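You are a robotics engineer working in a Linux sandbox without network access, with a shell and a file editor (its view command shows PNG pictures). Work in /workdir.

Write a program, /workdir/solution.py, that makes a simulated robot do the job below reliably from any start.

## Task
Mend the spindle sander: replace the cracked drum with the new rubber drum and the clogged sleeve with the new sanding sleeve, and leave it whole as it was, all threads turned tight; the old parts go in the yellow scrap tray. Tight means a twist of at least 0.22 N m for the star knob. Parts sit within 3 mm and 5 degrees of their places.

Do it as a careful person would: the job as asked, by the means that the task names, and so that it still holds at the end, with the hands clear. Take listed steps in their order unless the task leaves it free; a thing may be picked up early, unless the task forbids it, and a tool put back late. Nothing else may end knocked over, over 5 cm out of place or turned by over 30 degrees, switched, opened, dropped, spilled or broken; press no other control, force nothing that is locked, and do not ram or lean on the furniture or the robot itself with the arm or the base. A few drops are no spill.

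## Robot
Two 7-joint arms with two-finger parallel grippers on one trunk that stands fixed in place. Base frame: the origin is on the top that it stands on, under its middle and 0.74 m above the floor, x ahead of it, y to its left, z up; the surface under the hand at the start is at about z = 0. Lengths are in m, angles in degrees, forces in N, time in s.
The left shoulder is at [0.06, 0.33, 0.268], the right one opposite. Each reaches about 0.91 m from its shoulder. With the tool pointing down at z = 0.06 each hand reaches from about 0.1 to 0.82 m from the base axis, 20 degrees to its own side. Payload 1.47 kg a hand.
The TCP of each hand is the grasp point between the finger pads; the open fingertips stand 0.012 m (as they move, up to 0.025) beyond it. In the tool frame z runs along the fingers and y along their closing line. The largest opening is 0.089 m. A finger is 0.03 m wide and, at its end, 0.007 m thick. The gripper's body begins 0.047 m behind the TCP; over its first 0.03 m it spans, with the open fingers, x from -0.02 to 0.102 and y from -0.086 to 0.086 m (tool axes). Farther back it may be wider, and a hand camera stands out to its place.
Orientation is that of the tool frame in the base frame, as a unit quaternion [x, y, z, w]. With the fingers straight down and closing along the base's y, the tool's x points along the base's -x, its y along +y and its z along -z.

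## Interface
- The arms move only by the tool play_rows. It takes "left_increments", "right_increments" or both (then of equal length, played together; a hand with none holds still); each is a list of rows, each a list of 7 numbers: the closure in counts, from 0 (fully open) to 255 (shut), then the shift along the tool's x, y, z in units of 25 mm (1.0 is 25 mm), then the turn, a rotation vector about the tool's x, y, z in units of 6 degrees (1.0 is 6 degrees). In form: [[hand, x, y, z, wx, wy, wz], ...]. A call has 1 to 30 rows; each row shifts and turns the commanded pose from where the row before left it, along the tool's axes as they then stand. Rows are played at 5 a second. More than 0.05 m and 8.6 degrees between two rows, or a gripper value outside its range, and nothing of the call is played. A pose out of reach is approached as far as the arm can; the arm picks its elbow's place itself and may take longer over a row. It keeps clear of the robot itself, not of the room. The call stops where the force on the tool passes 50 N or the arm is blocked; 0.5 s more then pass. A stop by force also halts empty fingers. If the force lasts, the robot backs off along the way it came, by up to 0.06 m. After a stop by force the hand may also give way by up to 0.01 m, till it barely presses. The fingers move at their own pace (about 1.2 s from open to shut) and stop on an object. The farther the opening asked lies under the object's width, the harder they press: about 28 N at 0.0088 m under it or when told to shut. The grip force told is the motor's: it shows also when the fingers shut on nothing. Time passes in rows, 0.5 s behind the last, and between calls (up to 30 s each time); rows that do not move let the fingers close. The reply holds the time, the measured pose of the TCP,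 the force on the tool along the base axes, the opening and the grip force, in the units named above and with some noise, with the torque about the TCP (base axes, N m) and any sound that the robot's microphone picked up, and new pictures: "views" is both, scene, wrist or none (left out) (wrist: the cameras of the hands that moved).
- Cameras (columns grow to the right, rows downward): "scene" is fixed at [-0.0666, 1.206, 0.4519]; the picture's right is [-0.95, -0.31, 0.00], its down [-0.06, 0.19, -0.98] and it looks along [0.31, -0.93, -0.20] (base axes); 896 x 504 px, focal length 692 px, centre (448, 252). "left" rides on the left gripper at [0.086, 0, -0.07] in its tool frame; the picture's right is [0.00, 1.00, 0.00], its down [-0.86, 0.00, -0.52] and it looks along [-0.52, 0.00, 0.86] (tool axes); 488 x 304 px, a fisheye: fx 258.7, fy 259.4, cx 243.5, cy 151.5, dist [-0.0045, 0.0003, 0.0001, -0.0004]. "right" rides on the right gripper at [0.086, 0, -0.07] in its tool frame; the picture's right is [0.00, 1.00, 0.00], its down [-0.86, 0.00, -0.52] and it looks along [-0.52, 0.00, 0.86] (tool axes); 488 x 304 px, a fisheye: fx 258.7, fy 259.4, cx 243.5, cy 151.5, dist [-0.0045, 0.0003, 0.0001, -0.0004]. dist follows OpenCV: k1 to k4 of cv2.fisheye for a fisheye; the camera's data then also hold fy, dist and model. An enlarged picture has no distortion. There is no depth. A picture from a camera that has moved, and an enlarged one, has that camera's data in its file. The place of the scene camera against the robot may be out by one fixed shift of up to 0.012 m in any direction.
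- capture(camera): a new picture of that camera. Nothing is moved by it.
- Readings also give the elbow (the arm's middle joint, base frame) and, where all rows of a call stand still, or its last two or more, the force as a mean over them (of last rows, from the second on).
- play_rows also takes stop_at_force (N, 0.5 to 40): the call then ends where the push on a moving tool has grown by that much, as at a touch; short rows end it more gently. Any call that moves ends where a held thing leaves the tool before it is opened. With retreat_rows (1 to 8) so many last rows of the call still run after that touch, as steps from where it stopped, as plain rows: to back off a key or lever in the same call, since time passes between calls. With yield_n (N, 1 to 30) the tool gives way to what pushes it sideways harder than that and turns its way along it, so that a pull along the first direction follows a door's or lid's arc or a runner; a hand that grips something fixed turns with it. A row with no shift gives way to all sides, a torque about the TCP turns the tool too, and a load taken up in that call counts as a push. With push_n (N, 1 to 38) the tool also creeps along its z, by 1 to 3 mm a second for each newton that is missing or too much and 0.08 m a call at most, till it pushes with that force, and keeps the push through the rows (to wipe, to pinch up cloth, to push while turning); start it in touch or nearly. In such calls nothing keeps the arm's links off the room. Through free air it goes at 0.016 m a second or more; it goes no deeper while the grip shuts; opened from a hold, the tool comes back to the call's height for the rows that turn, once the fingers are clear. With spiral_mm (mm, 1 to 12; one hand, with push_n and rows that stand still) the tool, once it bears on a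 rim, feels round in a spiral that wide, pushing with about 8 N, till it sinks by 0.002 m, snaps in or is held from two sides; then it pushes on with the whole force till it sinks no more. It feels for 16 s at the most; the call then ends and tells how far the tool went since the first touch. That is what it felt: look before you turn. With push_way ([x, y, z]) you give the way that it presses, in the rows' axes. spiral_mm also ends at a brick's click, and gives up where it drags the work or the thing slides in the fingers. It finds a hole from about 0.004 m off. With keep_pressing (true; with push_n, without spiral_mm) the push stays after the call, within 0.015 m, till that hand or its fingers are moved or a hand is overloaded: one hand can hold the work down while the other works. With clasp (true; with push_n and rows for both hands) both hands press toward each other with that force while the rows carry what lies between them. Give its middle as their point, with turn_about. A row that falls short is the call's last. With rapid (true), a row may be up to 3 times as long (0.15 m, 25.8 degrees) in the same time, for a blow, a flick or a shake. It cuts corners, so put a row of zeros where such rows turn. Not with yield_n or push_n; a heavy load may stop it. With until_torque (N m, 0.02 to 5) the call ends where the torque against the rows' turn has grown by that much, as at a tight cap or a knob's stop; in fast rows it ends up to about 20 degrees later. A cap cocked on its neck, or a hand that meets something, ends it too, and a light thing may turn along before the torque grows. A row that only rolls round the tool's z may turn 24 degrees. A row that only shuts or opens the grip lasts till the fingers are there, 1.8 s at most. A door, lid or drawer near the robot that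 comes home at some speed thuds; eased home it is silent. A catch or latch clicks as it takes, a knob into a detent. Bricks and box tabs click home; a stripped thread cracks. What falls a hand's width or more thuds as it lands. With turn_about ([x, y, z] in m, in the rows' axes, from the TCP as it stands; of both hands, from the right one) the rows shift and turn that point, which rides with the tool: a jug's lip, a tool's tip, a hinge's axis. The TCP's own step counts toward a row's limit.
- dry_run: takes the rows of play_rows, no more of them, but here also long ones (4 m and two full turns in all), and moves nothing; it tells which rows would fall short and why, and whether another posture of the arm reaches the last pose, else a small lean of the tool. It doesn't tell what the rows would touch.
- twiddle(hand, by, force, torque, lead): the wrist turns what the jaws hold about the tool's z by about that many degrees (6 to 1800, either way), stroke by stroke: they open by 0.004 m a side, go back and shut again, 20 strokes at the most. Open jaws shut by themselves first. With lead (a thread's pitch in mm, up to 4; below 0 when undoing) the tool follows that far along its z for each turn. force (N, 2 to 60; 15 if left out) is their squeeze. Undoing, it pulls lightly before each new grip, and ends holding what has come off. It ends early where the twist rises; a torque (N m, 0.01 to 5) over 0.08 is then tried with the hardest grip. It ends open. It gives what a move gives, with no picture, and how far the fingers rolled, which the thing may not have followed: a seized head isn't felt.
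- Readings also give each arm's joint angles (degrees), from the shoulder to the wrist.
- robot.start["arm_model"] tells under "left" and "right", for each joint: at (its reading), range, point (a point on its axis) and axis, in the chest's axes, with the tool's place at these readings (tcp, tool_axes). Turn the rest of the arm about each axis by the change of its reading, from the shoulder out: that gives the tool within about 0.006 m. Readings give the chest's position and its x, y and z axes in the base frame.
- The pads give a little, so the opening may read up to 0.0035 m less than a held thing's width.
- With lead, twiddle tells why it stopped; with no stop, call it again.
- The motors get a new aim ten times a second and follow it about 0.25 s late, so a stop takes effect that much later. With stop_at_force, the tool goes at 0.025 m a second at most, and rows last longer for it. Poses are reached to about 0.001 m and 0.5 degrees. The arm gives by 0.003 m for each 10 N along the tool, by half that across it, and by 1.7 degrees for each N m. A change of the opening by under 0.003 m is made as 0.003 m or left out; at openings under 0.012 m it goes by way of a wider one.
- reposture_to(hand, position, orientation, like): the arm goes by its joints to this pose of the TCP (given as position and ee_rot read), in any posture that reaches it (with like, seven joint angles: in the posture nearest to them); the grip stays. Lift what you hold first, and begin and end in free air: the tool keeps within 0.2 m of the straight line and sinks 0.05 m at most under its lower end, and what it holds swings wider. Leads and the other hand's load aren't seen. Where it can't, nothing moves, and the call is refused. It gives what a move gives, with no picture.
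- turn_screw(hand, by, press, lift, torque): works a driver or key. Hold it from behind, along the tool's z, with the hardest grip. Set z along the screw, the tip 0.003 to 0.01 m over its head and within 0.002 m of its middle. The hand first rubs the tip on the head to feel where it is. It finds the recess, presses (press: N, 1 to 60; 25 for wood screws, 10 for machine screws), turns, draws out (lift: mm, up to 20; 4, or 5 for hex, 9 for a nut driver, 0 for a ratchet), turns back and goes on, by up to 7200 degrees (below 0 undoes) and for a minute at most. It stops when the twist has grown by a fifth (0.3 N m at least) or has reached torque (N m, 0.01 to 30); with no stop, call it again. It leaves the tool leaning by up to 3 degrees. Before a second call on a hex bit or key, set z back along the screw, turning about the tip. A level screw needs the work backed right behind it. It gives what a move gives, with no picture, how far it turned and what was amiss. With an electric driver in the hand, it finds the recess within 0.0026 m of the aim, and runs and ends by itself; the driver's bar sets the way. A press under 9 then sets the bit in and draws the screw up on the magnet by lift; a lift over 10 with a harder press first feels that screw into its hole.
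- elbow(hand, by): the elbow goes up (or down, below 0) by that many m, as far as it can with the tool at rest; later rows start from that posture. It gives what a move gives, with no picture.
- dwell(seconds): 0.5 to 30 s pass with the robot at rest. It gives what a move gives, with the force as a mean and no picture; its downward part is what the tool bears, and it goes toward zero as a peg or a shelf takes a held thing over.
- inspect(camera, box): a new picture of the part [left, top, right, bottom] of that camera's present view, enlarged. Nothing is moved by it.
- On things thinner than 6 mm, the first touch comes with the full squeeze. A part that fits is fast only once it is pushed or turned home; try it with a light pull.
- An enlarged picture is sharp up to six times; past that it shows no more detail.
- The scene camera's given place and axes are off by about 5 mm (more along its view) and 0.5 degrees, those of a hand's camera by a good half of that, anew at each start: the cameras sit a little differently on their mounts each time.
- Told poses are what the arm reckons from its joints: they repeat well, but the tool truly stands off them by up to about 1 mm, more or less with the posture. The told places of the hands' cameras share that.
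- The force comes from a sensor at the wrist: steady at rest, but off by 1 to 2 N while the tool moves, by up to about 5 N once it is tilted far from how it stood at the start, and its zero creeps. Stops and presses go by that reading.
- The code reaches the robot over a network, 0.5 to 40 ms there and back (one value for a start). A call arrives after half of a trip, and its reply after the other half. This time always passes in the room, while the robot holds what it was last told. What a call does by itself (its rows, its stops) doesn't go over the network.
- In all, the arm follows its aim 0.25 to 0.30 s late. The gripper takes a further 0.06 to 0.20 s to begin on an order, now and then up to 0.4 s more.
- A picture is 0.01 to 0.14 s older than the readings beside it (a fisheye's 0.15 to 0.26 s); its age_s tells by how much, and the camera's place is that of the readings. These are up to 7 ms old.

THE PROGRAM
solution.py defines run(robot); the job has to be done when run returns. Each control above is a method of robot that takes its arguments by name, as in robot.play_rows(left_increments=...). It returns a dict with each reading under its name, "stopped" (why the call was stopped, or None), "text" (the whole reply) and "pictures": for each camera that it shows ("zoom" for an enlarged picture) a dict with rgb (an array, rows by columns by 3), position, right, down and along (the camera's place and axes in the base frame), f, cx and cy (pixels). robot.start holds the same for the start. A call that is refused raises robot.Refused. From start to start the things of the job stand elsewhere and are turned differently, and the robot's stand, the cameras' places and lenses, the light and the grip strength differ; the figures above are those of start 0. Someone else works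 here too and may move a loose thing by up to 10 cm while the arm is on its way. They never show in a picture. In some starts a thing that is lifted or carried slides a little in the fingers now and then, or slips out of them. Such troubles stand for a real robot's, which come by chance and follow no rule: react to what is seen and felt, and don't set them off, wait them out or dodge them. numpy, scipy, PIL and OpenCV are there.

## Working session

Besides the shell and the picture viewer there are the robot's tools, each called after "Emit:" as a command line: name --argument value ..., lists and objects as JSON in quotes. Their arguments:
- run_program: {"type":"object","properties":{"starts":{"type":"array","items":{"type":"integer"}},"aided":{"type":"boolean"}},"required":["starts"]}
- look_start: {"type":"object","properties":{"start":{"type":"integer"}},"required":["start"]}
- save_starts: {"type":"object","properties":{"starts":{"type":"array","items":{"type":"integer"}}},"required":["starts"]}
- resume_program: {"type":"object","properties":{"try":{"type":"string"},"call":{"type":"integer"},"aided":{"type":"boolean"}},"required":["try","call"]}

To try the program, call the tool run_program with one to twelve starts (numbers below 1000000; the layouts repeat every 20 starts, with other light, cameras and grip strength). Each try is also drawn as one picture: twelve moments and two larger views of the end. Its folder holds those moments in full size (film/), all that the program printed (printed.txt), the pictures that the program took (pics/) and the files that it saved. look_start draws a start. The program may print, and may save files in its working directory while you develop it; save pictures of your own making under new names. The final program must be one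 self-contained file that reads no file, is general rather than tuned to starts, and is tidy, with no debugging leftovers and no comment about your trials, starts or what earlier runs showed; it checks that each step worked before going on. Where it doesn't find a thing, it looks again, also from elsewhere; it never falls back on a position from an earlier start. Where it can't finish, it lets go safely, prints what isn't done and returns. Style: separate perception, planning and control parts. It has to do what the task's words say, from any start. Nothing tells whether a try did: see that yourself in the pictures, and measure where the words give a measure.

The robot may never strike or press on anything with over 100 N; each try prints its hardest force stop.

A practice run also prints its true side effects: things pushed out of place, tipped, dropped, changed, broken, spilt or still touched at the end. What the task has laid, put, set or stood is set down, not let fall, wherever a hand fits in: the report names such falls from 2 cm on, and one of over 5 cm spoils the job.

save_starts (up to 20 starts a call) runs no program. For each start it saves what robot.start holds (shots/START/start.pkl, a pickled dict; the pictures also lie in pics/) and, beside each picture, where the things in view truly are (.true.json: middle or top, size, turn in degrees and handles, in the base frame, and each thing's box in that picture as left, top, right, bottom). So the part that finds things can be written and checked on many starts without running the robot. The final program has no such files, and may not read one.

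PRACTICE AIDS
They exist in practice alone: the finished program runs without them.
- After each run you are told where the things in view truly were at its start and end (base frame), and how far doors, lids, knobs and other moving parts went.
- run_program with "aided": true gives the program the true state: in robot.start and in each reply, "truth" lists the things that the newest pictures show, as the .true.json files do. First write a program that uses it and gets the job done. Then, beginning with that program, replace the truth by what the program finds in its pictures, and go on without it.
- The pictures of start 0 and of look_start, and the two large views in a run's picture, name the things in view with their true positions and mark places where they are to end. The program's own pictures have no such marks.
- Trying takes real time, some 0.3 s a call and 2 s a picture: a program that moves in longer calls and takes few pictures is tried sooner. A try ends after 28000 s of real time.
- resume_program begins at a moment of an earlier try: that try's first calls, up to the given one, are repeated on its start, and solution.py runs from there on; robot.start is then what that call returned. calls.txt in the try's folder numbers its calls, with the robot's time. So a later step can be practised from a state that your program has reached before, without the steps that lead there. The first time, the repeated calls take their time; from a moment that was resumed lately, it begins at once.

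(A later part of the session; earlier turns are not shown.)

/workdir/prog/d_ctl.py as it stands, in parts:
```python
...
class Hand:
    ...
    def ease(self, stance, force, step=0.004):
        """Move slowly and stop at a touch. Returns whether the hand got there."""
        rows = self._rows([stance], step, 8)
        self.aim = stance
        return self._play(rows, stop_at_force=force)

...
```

```bash
cd /workdir; sed -n '131,400p' runs/014_start0/log.txt | grep -v inspect | sed -e 's/play_ro//; s/stopped in row/STOP/; s/(.* hand): the force on.*//; s/stop_at_force/saf/' | cut -c1-170 | sed -e 's/J\[[^]]*\]//' | head -250
```

```text
  #122 r   t185 p[0.2039, 0.1166, 0.1932] yaw-108 F[0.0, 0.0, -0.1] M[0.0, 0.01, -0.01] o0.0573 g0   
take off the clamp washer
  #124 r   t186 p[0.2038, 0.1166, 0.1931] yaw-108 F[0.0, 0.1, -0.1] M[-0.02, 0.01, -0.01] o0.0499 g0   
  #126 r   t189 p[0.2651, 0.0296, 0.2622] yaw-120 F[-0.1, 0.1, 0.0] M[-0.01, 0.0, -0.01] o0.0499 g0   
  #128 r   t191 p[0.2656, 0.0297, 0.2235] yaw-120 F[-0.1, 0.2, 0.1] M[-0.02, -0.02, -0.01] o0.0499 g0   
  #130 r   t192 p[0.2661, 0.031, 0.2235] yaw-120 F[0.0, 0.0, 0.2] M[0.0, 0.0, -0.01] o0.0499 g0   
  #131 r  {'saf': 4} t194 p[0.2661, 0.0304, 0.1944] yaw-120 F[0.1, 0.0, 0.1] M[0.02, 0.01, 0.0] o0.0499 g0   
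  #132 r   t196 p[0.2661, 0.0304, 0.1945] yaw-120 F[0.0, 0.1, 0.2] M[-0.01, 0.01, 0.0] o0.0272 g28   
  #133 r  {'saf': 15} t198 p[0.2655, 0.0301, 0.2221] yaw-120 F[0.2, 0.1, -0.3] M[-0.01, 0.03, -0.01] o0.0272 g28   
        T clamp washer [0.265, 0.029, 0.198] yaw -90.0 tilt 0  in tool [-1.3  0.1 24.1]
  #135 r   t200 p[0.326, 0.1135, 0.1538] yaw-121 F[0.0, 0.3, -0.2] M[-0.03, 0.03, 0.0] o0.0272 g28   
        T clamp washer [0.325, 0.113, 0.129] yaw -91.0 tilt 0  in tool [-1.  -0.7 24.8]
  #137 r   t202 p[0.326, 0.1136, 0.154] yaw-121 F[0.0, 0.2, -0.1] M[-0.02, 0.02, 0.01] o0.0272 g27   
        T clamp washer [0.325, 0.113, 0.13] yaw -91.0 tilt 0  in tool [-1.1 -0.6 24. ]
  #138 r  {'saf': 4} t203 p[0.3262, 0.1141, 0.1351] yaw-121 F[0.1, 0.1, -0.1] M[0.0, 0.0, -0.01] o0.0272 g28   
        T clamp washer [0.326, 0.114, 0.111] yaw -91.0 tilt 0  in tool [-0.2 -0.2 24.1]
  #139 r  {'saf': 3} t204 p[0.326, 0.1141, 0.1303] yaw-121 F[0.3, 0.2, 0.6] M[0.01, 0.02, 0.0] o0.0272 g28  STOP 4 
        T clamp washer [0.326, 0.114, 0.106] yaw -91.0 tilt 0  in tool [-0.1 -0.  24.3]
  #140 r   t206 p[0.3259, 0.1141, 0.1302] yaw-121 F[0.0, -0.1, 0.2] M[0.01, 0.01, 0.0] o0.0451 g0   
  #141 r   t208 p[0.3258, 0.1135, 0.1904] yaw-121 F[0.1, 0.0, 0.0] M[-0.01, 0.02, 0.0] o0.0451 g0   
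put the clogged sleeve in the tray
  #143 r   t209 p[0.3258, 0.1136, 0.1904] yaw-121 F[0.2, 0.0, 0.1] M[0.0, 0.02, 0.0] o0.0653 g0   
  #145 r   t212 p[0.2655, 0.0291, 0.2618] yaw-120 F[0.0, 0.2, 0.0] M[-0.03, 0.02, -0.01] o0.0653 g0   
  #147 r   t214 p[0.2661, 0.0296, 0.2238] yaw-120 F[0.2, 0.0, 0.1] M[0.01, 0.04, 0.0] o0.0653 g0   
  #149 r   t215 p[0.2661, 0.0297, 0.224] yaw-120 F[0.2, 0.0, 0.2] M[-0.01, 0.05, 0.0] o0.0653 g0   
  #150 r  {'saf': 4} t219 p[0.2657, 0.0299, 0.1611] yaw-120 F[0.4, 0.2, 0.2] M[-0.03, 0.07, -0.01] o0.0653 g0   
  #151 r   t220 p[0.2657, 0.0299, 0.1612] yaw-120 F[0.2, 0.0, 0.4] M[-0.01, 0.04, -0.01] o0.0432 g12   
  #152 r  {'saf': 15} t224 p[0.2657, 0.0297, 0.2497] yaw-120 F[0.3, 0.0, 0.0] M[0.0, 0.04, 0.0] o0.0432 g13   
        T clogged sleeve [0.265, 0.03, 0.222] yaw -90.0 tilt 0  in tool [-0.2 -0.6 27.7]
  #154 r   t228 p[0.2846, -0.2042, 0.1205] yaw179 F[0.1, 0.0, 0.0] M[0.01, 0.01, -0.01] o0.0432 g12   
        T clogged sleeve [0.284, -0.204, 0.092] yaw -151.0 tilt 0  in tool [-0.6 -0.2 28.5]
  #156 capture  {'camera': 'right'}
  #157 r   t230 p[0.2847, -0.2042, 0.1207] yaw179 F[0.1, 0.1, 0.0] M[-0.01, 0.02, -0.01] o0.0432 g12   
        T clogged sleeve [0.285, -0.204, 0.093] yaw -151.0 tilt 0  in tool [ 0.3 -0.2 27.7]
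  #158 r  {'saf': 4} t233 p[0.2854, -0.2036, 0.0658] yaw179 F[0.1, 0.1, -0.2] M[-0.02, 0.01, 0.0] o0.0432 g12   
        T clogged sleeve [0.285, -0.203, 0.038] yaw -151.0 tilt 0  in tool [-0.4 -0.6 27.8]
  #159 r  {'saf': 3} t234 p[0.2857, -0.2034, 0.0615] yaw179 F[0.3, 0.2, 0.5] M[0.01, 0.01, 0.0] o0.0432 g12  STOP 4 
        T clogged sleeve [0.285, -0.203, 0.034] yaw -151.0 tilt 0  in tool [-0.7 -0.3 27.5]
  #160 r   t236 p[0.2857, -0.2034, 0.0615] yaw179 F[0.3, 0.0, 0.1] M[-0.01, 0.04, -0.01] o0.0616 g0   
  #161 r   t238 p[0.2848, -0.2036, 0.1215] yaw179 F[0.1, 0.0, 0.0] M[0.0, 0.02, -0.01] o0.0616 g0   
put the cracked drum in the tray
  #163 r   t238 p[0.2848, -0.2036, 0.1214] yaw179 F[0.2, -0.1, 0.1] M[0.01, 0.04, -0.01] o0.0616 g0   
  #165 r   t243 p[0.2652, 0.0298, 0.2619] yaw-120 F[0.1, 0.1, 0.1] M[0.0, 0.0, 0.0] o0.0616 g0   
  #167 r   t244 p[0.2651, 0.0295, 0.2237] yaw-120 F[0.1, -0.1, -0.1] M[0.0, 0.03, 0.0] o0.0616 g0   
  #169 r   t246 p[0.2652, 0.0296, 0.2238] yaw-120 F[0.1, 0.1, -0.1] M[-0.02, 0.02, -0.01] o0.0616 g0   
  #170 r  {'saf': 4} t250 p[0.2655, 0.0296, 0.1613] yaw-120 F[0.1, 0.1, 0.0] M[0.0, 0.02, 0.0] o0.0616 g0   
  #171 r   t252 p[0.2652, 0.0297, 0.1623] yaw-120 F[0.2, 0.2, 0.3] M[-0.02, 0.03, -0.01] o0.0381 g22   
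  #172 r  {'saf': 15} t256 p[0.265, 0.0293, 0.2532] yaw-120 F[0.0, 0.0, -0.7] M[0.01, 0.02, 0.0] o0.0381 g22   
        T cracked drum [0.265, 0.03, 0.225] yaw -90.0 tilt 0  in tool [ 0.6 -0.3 28.2]
  #174 r   t261 p[0.2695, -0.276, 0.1238] yaw-165 F[0.0, 0.0, -0.4] M[-0.01, 0.01, 0.01] o0.0381 g22   
        T cracked drum [0.27, -0.276, 0.096] yaw -136.0 tilt 0  in tool [ 0.5  0.  27.8]
  #176 capture  {'camera': 'right'}
  #177 r   t262 p[0.2696, -0.276, 0.1239] yaw-165 F[0.2, 0.0, -0.7] M[0.0, 0.03, 0.01] o0.0381 g22   
  #178 r  {'saf': 4} t265 p[0.2702, -0.2759, 0.0701] yaw-165 F[0.0, 0.0, -0.5] M[0.01, 0.01, 0.0] o0.0381 g22   
        T cracked drum [0.27, -0.276, 0.042] yaw -136.0 tilt 0  in tool [-0.2 -0.1 28.1]
  #179 r  {'saf': 3} t267 p[0.2699, -0.276, 0.0622] yaw-165 F[0.3, 0.0, 0.0] M[0.0, 0.05, -0.01] o0.0381 g22  STOP 6 
        T cracked drum [0.27, -0.276, 0.034] yaw -136.0 tilt 0  in tool [ 0.1 -0.1 28.2]
        T clogged sleeve [0.286, -0.203, 0.034] yaw -151.0 tilt 0  in tool [ 34.  -66.7  27.9]
  #180 r   t268 p[0.2699, -0.276, 0.0622] yaw-165 F[0.3, 0.1, 0.1] M[-0.02, 0.05, -0.01] o0.0560 g0   
  #181 r   t270 p[0.2697, -0.276, 0.1227] yaw-166 F[0.3, 0.1, -0.1] M[-0.01, 0.05, 0.0] o0.0563 g0   
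fit the new rubber drum
  #183 r   t273 p[0.2702, -0.2766, 0.3799] yaw-166 F[0.1, -0.1, 0.0] M[-0.01, 0.03, -0.01] o0.0563 g0   
  #184 r repostu  t275 p[0.2648, -0.5905, 0.4205] yaw128 F[0.2, 0.0, 0.0] M[0.01, 0.04, -0.01] o0.0563 g0   
  #185 r   t276 p[0.2651, -0.5903, 0.4204] yaw128 F[0.3, -0.1, 0.1] M[0.02, 0.05, 0.0] o0.0563 g0   
  #186 l repostu  t278 p[0.3702, 0.0998, 0.4297] yaw180 F[-0.4, 0.6, 0.1] M[-0.1, -0.05, -0.01] o0.0888 g0   
  #187 l   t280 p[0.3702, 0.0998, 0.4296] yaw180 F[-0.4, 0.8, -0.1] M[-0.12, -0.05, -0.01] o0.0888 g0   
  #188 l   t285 p[0.2658, 0.029, 0.3289] yaw35 F[-0.4, 0.5, 0.3] M[-0.09, -0.06, -0.01] o0.0888 g0   
  #190 capture  {'camera': 'left'}
  #191 l   t291 p[0.2658, 0.0293, 0.3294] yaw-145 F[-0.3, 0.3, 0.2] M[-0.05, -0.04, -0.02] o0.0888 g0   
  #193 capture  {'camera': 'left'}
  #194 l   t293 p[0.2654, 0.0299, 0.2492] yaw-145 F[-0.3, 0.3, 0.3] M[-0.05, -0.04, -0.02] o0.0888 g0   
  #196 l   t297 p[0.2657, 0.0296, 0.2487] yaw125 F[0.2, 0.3, 0.1] M[-0.06, 0.03, -0.01] o0.0888 g0   
  #198 l   t301 p[0.2653, 0.0295, 0.2492] yaw35 F[-0.3, 0.5, -0.1] M[-0.09, -0.04, -0.01] o0.0888 g0   
  #200 l   t302 p[0.2653, 0.0295, 0.2492] yaw34 F[-0.1, 0.7, 0.0] M[-0.11, 0.0, -0.01] o0.0600 g0   
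  #202 l   t309 p[0.2232, 0.2344, 0.1374] yaw-135 F[-0.1, 0.6, 0.1] M[-0.11, -0.01, -0.01] o0.0600 g0   
  #204 l   t310 p[0.224, 0.2296, 0.0993] yaw-135 F[-0.2, 0.5, 0.0] M[-0.1, -0.03, 0.0] o0.0600 g0   
  #206 l   t312 p[0.224, 0.2295, 0.0994] yaw-135 F[-0.1, 0.6, -0.1] M[-0.1, -0.02, 0.0] o0.0600 g0   
  #207 l  {'saf': 4} t315 p[0.2246, 0.2294, 0.0573] yaw-135 F[-0.2, 0.6, 0.2] M[-0.11, -0.03, -0.01] o0.0600 g0   
  #208 l   t316 p[0.2246, 0.2295, 0.0574] yaw-135 F[-0.5, 0.9, 0.8] M[-0.09, 0.01, -0.01] o0.0360 g15   
  #209 l  {'saf': 15} t317 p[0.2241, 0.2292, 0.0676] yaw-135 F[-0.2, 0.4, -0.8] M[-0.07, -0.02, -0.01] o0.0360 g15   
        T new rubber drum [0.224, 0.229, 0.04] yaw -46.0 tilt 0  in tool [-0.2  0.  27.6]
  #211 l   t323 p[0.2658, 0.0293, 0.2622] yaw125 F[-0.4, 0.7, -0.7] M[-0.11, -0.05, -0.01] o0.0360 g15   
        T new rubber drum [0.266, 0.03, 0.235] yaw -146.0 tilt 0  in tool [-0.4 -0.5 27.2]
  #213 l   t324 p[0.2659, 0.0292, 0.2509] yaw125 F[0.1, 0.4, -0.6] M[-0.07, 0.01, 0.0] o0.0360 g15   
        T new rubber drum [0.266, 0.03, 0.224] yaw -146.0 tilt 0  in tool [-0.6 -0.5 26.9]
  #214 l  {'saf': 8} t329 p[0.2657, 0.0295, 0.167] yaw125 F[-0.2, 0.2, -0.5] M[-0.04, 0.0, 0.0] o0.0381 g20   
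        T new rubber drum [0.265, 0.03, 0.14] yaw -146.0 tilt 1  in tool [-0.7  0.4 27. ]
  #215 l  {'saf': 4} t331 p[0.2656, 0.0295, 0.1616] yaw125 F[-0.2, 0.7, 0.6] M[-0.08, -0.01, 0.0] o0.0381 g20  STOP 5 
        T new rubber drum [0.265, 0.03, 0.134] yaw -146.0 tilt 1  in tool [-0.7  0.3 27.6]
  #216 l   t332 p[0.2656, 0.0295, 0.1615] yaw125 F[0.0, 0.5, 0.0] M[-0.08, 0.0, 0.0] o0.0563 g0   
        T new rubber drum [0.265, 0.03, 0.134] yaw -146.0 tilt 0  in tool [-0.7  0.3 27.5]
  #217 l   t334 p[0.2658, 0.0294, 0.2215] yaw125 F[-0.1, 0.3, -0.1] M[-0.06, 0.0, -0.01] o0.0563 g0   
fit the new sanding sleeve
  #219 l   t335 p[0.2658, 0.0294, 0.2214] yaw125 F[-0.4, 0.4, 0.0] M[-0.08, -0.05, -0.02] o0.0653 g0   
  #221 l   t339 p[0.3413, 0.3263, 0.136] yaw179 F[-0.6, 0.4, 0.0] M[-0.06, -0.08, -0.01] o0.0653 g0   
  #223 l   t341 p[0.3412, 0.3215, 0.0975] yaw179 F[-0.3, 0.8, 0.1] M[-0.12, -0.03, -0.01] o0.0653 g0   
  #225 l   t342 p[0.3416, 0.3208, 0.0977] yaw179 F[-0.2, 0.7, -0.1] M[-0.12, -0.02, -0.01] o0.0653 g0   
  #226 l  {'saf': 4} t345 p[0.342, 0.3213, 0.056] yaw179 F[0.0, 0.5, 0.2] M[-0.09, 0.0, 0.0] o0.0653 g0   
  #227 l   t346 p[0.342, 0.3213, 0.056] yaw179 F[-0.3, 0.5, -0.1] M[-0.07, -0.02, 0.0] o0.0432 g13   
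        T new sanding sleeve [0.341, 0.321, 0.03] yaw -59.0 tilt 0  in tool [-0.9  0.3 26. ]
  #228 l  {'saf': 15} t347 p[0.3416, 0.3213, 0.0659] yaw179 F[-0.3, 0.4, -0.2] M[-0.07, -0.03, -0.01] o0.0432 g12   
        T new sanding sleeve [0.34, 0.321, 0.039] yaw -59.0 tilt 0  in tool [-1.5  0.3 26.9]
  #230 l   t352 p[0.2667, 0.0289, 0.2601] yaw124 F[-0.2, 0.5, -0.1] M[-0.07, -0.02, -0.01] o0.0432 g12   
        T new sanding sleeve [0.266, 0.03, 0.234] yaw -113.0 tilt 0  in tool [-1.2 -0.3 26.1]
  #232 l   t354 p[0.267, 0.0289, 0.2481] yaw124 F[-0.2, 0.1, -0.2] M[-0.02, -0.02, -0.01] o0.0432 g12   
        T new sanding sleeve [0.266, 0.03, 0.222] yaw -113.0 tilt 0  in tool [-1.4 -0.  26.1]
  #233 l  {'saf': 8} t359 p[0.2662, 0.0289, 0.1666] yaw124 F[-0.6, 0.8, -0.3] M[-0.11, -0.04, -0.01] o0.0432 g12   
        T new sanding sleeve [0.265, 0.03, 0.14] yaw -113.0 tilt 1  in tool [-1.5  0.2 26.6]
  #234 l  {'saf': 4} t361 p[0.2664, 0.0287, 0.1598] yaw124 F[-0.3, 0.7, 0.4] M[-0.09, -0.04, 0.0] o0.0432 g13  STOP 6 
        T new sanding sleeve [0.265, 0.03, 0.134] yaw -113.0 tilt 0  in tool [-1.8  0.2 25.8]
  #235 l   t362 p[0.2664, 0.0286, 0.1598] yaw124 F[-0.2, 0.7, -0.1] M[-0.12, -0.03, 0.0] o0.0616 g0   
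  #236 l   t364 p[0.266, 0.0285, 0.2203] yaw124 F[-0.4, 0.4, 0.1] M[-0.07, -0.05, -0.01] o0.0616 g0   
refit the clamp washer
  #238 l   t366 p[0.2654, 0.028, 0.3807] yaw124 F[-0.5, 0.7, -0.3] M[-0.11, -0.07, -0.01] o0.0616 g0   
  #239 l repostu  t370 p[0.2651, 0.5902, 0.42] yaw-128 F[-0.3, 0.2, -0.3] M[-0.04, -0.04, 0.0] o0.0616 g0   
  #240 l   t372 p[0.2652, 0.5901, 0.42] yaw-128 F[-0.4, 0.2, -0.1] M[-0.04, -0.05, 0.0] o0.0616 g0   
  #241 r repostu  t374 p[0.3696, -0.0998, 0.43] yaw180 F[0.0, -0.3, 0.2] M[0.03, 0.02, 0.0] o0.0560 g0   
  #242 r   t375 p[0.3702, -0.1002, 0.43] yaw180 F[0.0, 0.0, 0.1] M[-0.02, 0.01, 0.0] o0.0560 g0   
  #243 r   t376 p[0.3701, -0.1002, 0.4299] yaw180 F[0.1, 0.0, 0.1] M[-0.01, 0.03, 0.01] o0.0499 g0   
  #245 r   t380 p[0.3256, 0.113, 0.1894] yaw-121 F[0.1, -0.2, 0.2] M[0.01, 0.04, 0.0] o0.0499 g0   
  #247 r   t382 p[0.3256, 0.1131, 0.1514] yaw-121 F[0.0, -0.1, 0.3] M[0.02, 0.01, 0.0] o0.0499 g0   
  #249 r   t383 p[0.3257, 0.1132, 0.1514] yaw-121 F[0.2, -0.1, 0.2] M[0.01, 0.04, -0.01] o0.0499 g0   
  #250 r  {'saf': 4} t385 p[0.3259, 0.1129, 0.1296] yaw-121 F[-0.1, 0.2, 0.2] M[-0.03, -0.02, -0.01] o0.0499 g0   
  #251 r   t386 p[0.3259, 0.1129, 0.1295] yaw-121 F[0.1, -0.1, 0.2] M[0.02, 0.03, 0.0] o0.0272 g28   
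        T clamp washer [0.326, 0.113, 0.106] yaw -91.0 tilt 0  in tool [ 0.1 -0.1 23.5]
  #252 r  {'saf': 15} t387 p[0.326, 0.1129, 0.1395] yaw-121 F[-0.2, -0.1, -0.2] M[0.01, -0.02, -0.01] o0.0272 g28   
        T clamp washer [0.326, 0.113, 0.116] yaw -91.0 tilt 0  in tool [ 0.1 -0.2 23.5]
  #254 r   t390 p[0.2654, 0.0294, 0.2345] yaw-120 F[0.0, 0.1, -0.1] M[-0.01, 0.01, -0.01] o0.0272 g28   
        T clamp washer [0.265, 0.03, 0.211] yaw -89.0 tilt 0  in tool [ 0.3 -0.7 23.5]
  #256 r   t392 p[0.2657, 0.0294, 0.2229] yaw-120 F[0.0, -0.1, 0.0] M[0.01, 0.01, 0.0] o0.0272 g28   
        T clamp washer [0.265, 0.03, 0.199] yaw -89.0 tilt 0  in tool [ 0.1 -0.9 23.9]
  #257 r  {'saf': 4} t394 p[0.2654, 0.0294, 0.1993] yaw-120 F[0.0, -0.1, 0.1] M[0.0, 0.02, 0.0] o0.0272 g28   
        T clamp washer [0.265, 0.03, 0.176] yaw -89.0 tilt 0  in tool [ 0.3 -0.7 23.3]
  #258 r  {'saf': 4} t395 p[0.2658, 0.0297, 0.1935] yaw-120 F[0.2, -0.4, 0.6] M[-0.02, 0.01, 0.0] o0.0269 g27  STOP 5 
        T clamp washer [0.266, 0.03, 0.17] yaw -85.0 tilt 0  in tool [ 0.3  0.  23.5]
  #259 r   t396 p[0.2658, 0.0296, 0.1935] yaw-120 F[0.1, 0.0, 0.3] M[-0.02, 0.02, 0.0] o0.0448 g0   
        T clamp washer [0.265, 0.03, 0.17] yaw -85.0 tilt 0  in tool [-0.1 -0.9 23.5]
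  #260 r   t398 p[0.265, 0.0292, 0.2535] yaw-120 F[0.0, 0.0, 0.2] M[0.0, 0.0, -0.01] o0.0448 g0   
screw the star knob on tight
  #262 r   t400 p[0.265, 0.0293, 0.2533] yaw-120 F[0.0, 0.0, 0.3] M[0.0, 0.01, -0.01] o0.0608 g0   
  #264 r   t402 p[0.2042, 0.1169, 0.2026] yaw-108 F[-0.1, -0.2, 0.0] M[0.02, -0.01, -0.01] o0.0608 g0   
  #266 r   t404 p[0.2039, 0.1166, 0.1648] yaw-108 F[0.1, 0.0, 0.3] M[0.0, 0.01, 0.0] o0.0608 g0   
  #268 r   t405 p[0.2039, 0.1166, 0.1648] yaw-108 F[0.1, -0.1, 0.2] M[0.01, 0.01, 0.0] o0.0608 g0   
  #269 r  {'saf': 4} t408 p[0.2038, 0.1167, 0.1322] yaw-108 F[0.1, -0.1, 0.1] M[-0.01, 0.03, 0.0] o0.0608 g0   
  #270 r   t409 p[0.2038, 0.1167, 0.1322] yaw-108 F[0.1, -0.1, 0.4] M[-0.01, 0.03, 0.0] o0.0392 g25   
        T star knob [0.204, 0.117, 0.113] yaw 72.0 tilt 1  in tool [ 0.5  0.1 19.2]
  #271 r  {'saf': 15} t410 p[0.2038, 0.1167, 0.1428] yaw-108 F[0.1, -0.1, -0.1] M[0.02, 0.02, -0.01] o0.0392 g25   
        T star knob [0.204, 0.117, 0.124] yaw 72.0 tilt 0  in tool [ 0.4  0.1 18.8]
  #273 r   t413 p[0.2647, 0.0294, 0.2368] yaw-120 F[0.0, 0.1, 0.0] M[-0.01, 0.02, 0.0] o0.0392 g25   
        T star knob [0.264, 0.029, 0.218] yaw 60.0 tilt 1  in tool [-0.6 -0.4 18.8]
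  #275 r   t415 p[0.2646, 0.0293, 0.2245] yaw-120 F[0.2, -0.1, 0.1] M[0.01, 0.04, 0.01] o0.0392 g25   
        T star knob [0.264, 0.03, 0.206] yaw 60.0 tilt 1  in tool [ 0.4 -0.8 18.5]
  #276 r  {'saf': 4} t416 p[0.2646, 0.0292, 0.2213] yaw-120 F[0.1, 0.1, 0.0] M[0.0, 0.02, -0.01] o0.0392 g25   
        T star knob [0.264, 0.029, 0.202] yaw 60.0 tilt 1  in tool [-0.4 -0.4 19.3]
  #277 r  {'saf': 4} t417 p[0.2652, 0.0299, 0.2157] yaw-120 F[0.3, 0.3, 0.4] M[0.0, -0.05, -0.02] o0.0392 g25  STOP 5 
        T star knob [0.265, 0.03, 0.196] yaw 60.0 tilt 0  in tool [ 0.1 -0.2 19.7]
  #278 r   t422 p[0.2647, 0.0297, 0.2153] yaw15 F[1.5, 1.5, -0.2] M[-0.02, -0.03, -0.83] o0.0416 g28   
  #279 r   t429 p[0.2657, 0.0296, 0.2146] yaw158 F[3.4, 2.0, -1.7] M[-0.05, 0.02, 0.04] o0.0416 g27   
  #280 r   t431 p[0.2654, 0.0293, 0.2144] yaw106 F[3.4, 1.8, -2.2] M[-0.02, -0.03, 0.01] o0.0416 g28   
  #281 r  {'saf': 4} t432 p[0.2654, 0.0293, 0.2144] yaw106 F[0.9, 0.0, 0.2] M[-0.01, 0.02, -0.02] o0.0416 g28  STOP 3 
  #282 r   t433 p[0.2655, 0.0294, 0.2144] yaw105 F[0.7, -2.8, 1.2] M[0.0, -0.01, 0.02] o0.0416 g28   
  #283 r   t434 p[0.265, 0.0305, 0.2142] yaw105 F[0.0, -0.2, 0.1] M[0.03, 0.01, 0.0] o0.0592 g0   
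  #284 r   t436 p[0.2652, 0.0304, 0.2748] yaw105 F[0.0, 0.0, 0.2] M[-0.01, 0.01, -0.01] o0.0592 g0   
  #286 r   t438 p[0.2651, 0.0305, 0.2746] yaw105 F[0.0, 0.0, 0.2] M[-0.01, 0.01, -0.01] o0.0624 g0   
  #288 r   t442 p[0.2648, 0.0307, 0.2855] yaw-148 F[0.1, -0.2, 0.2] M[0.01, 0.03, -0.01] o0.0624 g0   
  #290 r   t444 p[0.2651, 0.0306, 0.2482] yaw-148 F[0.1, -0.2, 0.2] M[0.02, 0.03, 0.01] o0.0624 g0   
  #292 r   t446 p[0.2652, 0.0307, 0.2483] yaw-148 F[0.2, -0.1, 0.3] M[0.01, 0.02, 0.01] o0.0624 g0   
  #293 r  {'saf': 4} t448 p[0.2652, 0.0306, 0.2157] yaw-148 F[0.1, -0.2, 0.3] M[0.04, 0.01, 0.0] o0.0624 g0   
  #294 r   t449 p[0.2652, 0.0306, 0.2157] yaw-148 F[0.1, -0.2, 0.2] M[0.03, 0.01, 0.0] o0.0512 g0   
  #295 r   t450 p[0.2652, 0.0306, 0.2157] yaw-148 F[0.1, -0.2, 0.2] M[0.03, 0.01, 0.0] o0.0512 g0   
  #296 r   t452 p[0.2646, 0.0306, 0.2162] yaw-28 F[-0.3, -0.2, 0.1] M[0.03, -0.01, 0.02] o0.0512 g0   
  #297 r   t453 p[0.2646, 0.0304, 0.2164] yaw-28 F[-0.5, -1.5, 0.6] M[-0.05, 0.05, -0.02] o0.0392 g25   
  #298 r  {'until_torque': 0.1} t457 p[0.2653, 0.0292, 0.2154] yaw92 F[1.4, -2.6, 0.1] M[0.05, -0.05, 0.03] o0.0392 g25   
        T star knob [0.265, 0.03, 0.195] yaw -88.0 tilt 0  in tool [-0.8  0.4 20.4]
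  #299 r   t458 p[0.2647, 0.0305, 0.2167] yaw92 F[0.1, -0.1, 0.3] M[0.0, 0.03, 0.0] o0.0512 g0   
  #300 r   t459 p[0.2646, 0.0302, 0.2155] yaw92 F[0.0, 0.0, 0.2] M[-0.01, 0.02, 0.0] o0.0512 g0   
  #301 r   t462 p[0.2643, 0.0303, 0.2157] yaw-28 F[0.2, -0.2, 0.1] M[0.03, 0.03, 0.0] o0.0512 g0   
  #302 r   t463 p[0.2643, 0.0302, 0.2157] yaw-28 F[-0.2, -0.7, 0.4] M[-0.02, 0.03, 0.01] o0.0392 g25   
  #303 r  {'until_torque': 0.1} t466 p[0.2651, 0.0289, 0.2149] yaw92 F[1.4, -2.3, 0.2] M[0.03, 0.01, 0.04] o0.0392 g25   
        T star knob [0.265, 0.03, 0.194] yaw 32.0 tilt 0  in tool [-1.1  0.1 20.9]
  #304 r   t467 p[0.2649, 0.03, 0.2156] yaw92 F[0.1, -0.1, 0.0] M[-0.01, 0.03, 0.01] o0.0512 g0   
  #305 r   t468 p[0.2648, 0.03, 0.2147] yaw92 F[0.0, -0.1, 0.1] M[0.01, 0.01, 0.01] o0.0512 g0   
  #306 r   t471 p[0.2645, 0.0304, 0.2147] yaw-28 F[0.1, 0.1, 0.1] M[0.0, 0.02, 0.0] o0.0512 g0   
  #307 r   t472 p[0.2646, 0.0301, 0.2146] yaw-28 F[-0.7, -1.4, 0.4] M[-0.04, 0.03, 0.02] o0.0392 g25   
  #308 r  {'until_torque': 0.1} t475 p[0.2652, 0.0292, 0.2139] yaw92 F[1.6, -2.1, 0.0] M[-0.01, -0.03, 0.03] o0.0392 g25   
        T star knob [0.265, 0.03, 0.193] yaw 152.0 tilt 0  in tool [-0.9  0.2 20.9]
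  #309 r   t476 p[0.2649, 0.0302, 0.2148] yaw92 F[0.0, 0.1, 0.1] M[-0.03, 0.02, 0.0] o0.0512 g0   
  #310 r   t477 p[0.2648, 0.0303, 0.2135] yaw92 F[0.0, 0.0, 0.0] M[0.0, 0.01, -0.02] o0.0512 g0   
  #311 r   t480 p[0.2646, 0.0303, 0.2137] yaw-28 F[-0.3, -0.3, 0.1] M[0.04, -0.02, 0.0] o0.0512 g0   
  #312 r   t481 p[0.2644, 0.0304, 0.2139] yaw-28 F[-0.6, -1.6, 0.3] M[-0.02, 0.05, 0.02] o0.0392 g25   
  #313 r  {'until_torque': 0.1} t484 p[0.2653, 0.0289, 0.2132] yaw92 F[0.6, -2.7, 0.0] M[0.06, -0.04, 0.01] o0.0392 g25   
        T star knob [0.265, 0.03, 0.192] yaw -88.0 tilt 0  in tool [-1.1  0.3 21.2]
  #314 r   t485 p[0.265, 0.0299, 0.2141] yaw92 F[0.0, 0.0, 0.0] M[-0.01, 0.01, 0.0] o0.0512 g0   
  #315 r   t486 p[0.2648, 0.03, 0.2129] yaw92 F[0.1, 0.0, 0.2] M[-0.01, 0.02, 0.0] o0.0512 g0   
  #316 r   t489 p[0.265, 0.0303, 0.2133] yaw-28 F[0.0, 0.0, 0.2] M[-0.01, 0.01, -0.01] o0.0512 g0   
  #317 r   t490 p[0.2648, 0.0301, 0.2133] yaw-28 F[-0.5, -1.0, 0.6] M[-0.03, 0.04, 0.02] o0.0392 g25   
  #318 r  {'until_torque': 0.1} t493 p[0.265, 0.0297, 0.2124] yaw92 F[0.3, -3.5, 1.0] M[0.03, -0.06, 0.02] o0.0392 g25   
        T star knob [0.265, 0.03, 0.191] yaw 32.0 tilt 0  in tool [-0.3  0.  21.4]
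  #319 r   t494 p[0.2645, 0.0304, 0.2128] yaw92 F[0.0, -0.1, 0.2] M[0.0, 0.0, 0.0] o0.0512 g0   
  #320 r   t495 p[0.2648, 0.0302, 0.2119] yaw92 F[-0.3, -0.1, 0.2] M[0.01, -0.03, 0.0] o0.0512 g0   
  #321 r   t498 p[0.2655, 0.0302, 0.2118] yaw-28 F[-0.1, -0.1, 0.1] M[-0.01, 0.0, -0.01] o0.0512 g0   
  #322 r   t499 p[0.2653, 0.0299, 0.2118] yaw-28 F[-0.6, -1.4, 0.3] M[-0.04, 0.03, 0.01] o0.0392 g25   
  #323 r  {'until_torque': 0.1} t502 p[0.2652, 0.0298, 0.211] yaw92 F[0.2, -3.1, 0.0] M[0.06, -0.25, 0.03] o0.0392 g25   
  #324 r   t503 p[0.2649, 0.0308, 0.2119] yaw92 F[0.0, 0.0, 0.1] M[-0.01, 0.03, 0.0] o0.0512 g0   
  #325 r   t504 p[0.2649, 0.0308, 0.2118] yaw92 F[0.0, -0.1, 0.0] M[-0.01, 0.02, 0.0] o0.0512 g0   
  #326 r   t507 p[0.2646, 0.0303, 0.2112] yaw-27 F[0.1, -0.1, 0.0] M[-0.01, 0.04, 0.0] o0.0512 g0   
  #327 r   t508 p[0.2647, 0.03, 0.2113] yaw-28 F[-0.2, -1.1, 0.6] M[-0.01, 0.02, 0.01] o0.0392 g25   
  #328 r  {'until_torque': 0.1} t511 p[0.2651, 0.0295, 0.2106] yaw92 F[1.2, -2.3, 0.1] M[0.04, -0.02, 0.03] o0.0392 g26   
        T star knob [0.265, 0.03, 0.19] yaw -88.0 tilt 0  in tool [-0.5  0.1 20.6]
  #329 r   t512 p[0.265, 0.0301, 0.2115] yaw92 F[-0.1, 0.0, 0.3] M[0.0, 0.0, 0.0] o0.0512 g0   
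  #330 r   t514 p[0.265, 0.0304, 0.2105] yaw92 F[-0.1, -0.2, 0.1] M[0.01, -0.01, 0.0] o0.0512 g0   
  #331 r   t516 p[0.2648, 0.0306, 0.2107] yaw-28 F[0.0, -0.1, 0.0] M[0.0, 0.01, -0.01] o0.0512 g0   
  #332 r   t517 p[0.2646, 0.0303, 0.2108] yaw-28 F[-0.6, -1.4, 0.6] M[-0.03, 0.03, 0.02] o0.0397 g25   
  #333 r  {'until_torque': 0.1} t520 p[0.2653, 0.029, 0.2099] yaw107 F[1.4, 0.3, 0.2] M[0.04, -0.04, -0.15] o0.0392 g25  STOP 10 (right han
        T star knob [0.265, 0.03, 0.189] yaw 47.0 tilt 0  in tool [-1.1  0.  20.9]
  #334 r twiddle {'by': 720, 'force': 30, 'torque': 0.4, 'lead': 1.25} t542 p[0.265, 0.0291, 0.2096] yaw-88 F[0.0, 0.0, 0.1] M[-0.01, 0.02, 0.0] o0.0579 g0 J[44, -10, 14,
  #335 r   t544 p[0.265, 0.0291, 0.2096] yaw-88 F[-0.1, -0.2, 0.2] M[0.02, 0.01, 0.0] o0.0611 g0   
  #336 r   t546 p[0.2651, 0.0301, 0.2598] yaw-88 F[0.0, 0.0, 0.2] M[-0.03, 0.01, -0.01] o0.0611 g0   
  #338 r   t548 p[0.2648, 0.0301, 0.34] yaw-88 F[0.1, 0.1, 0.2] M[-0.03, 0.03, -0.01] o0.0611 g0   
```

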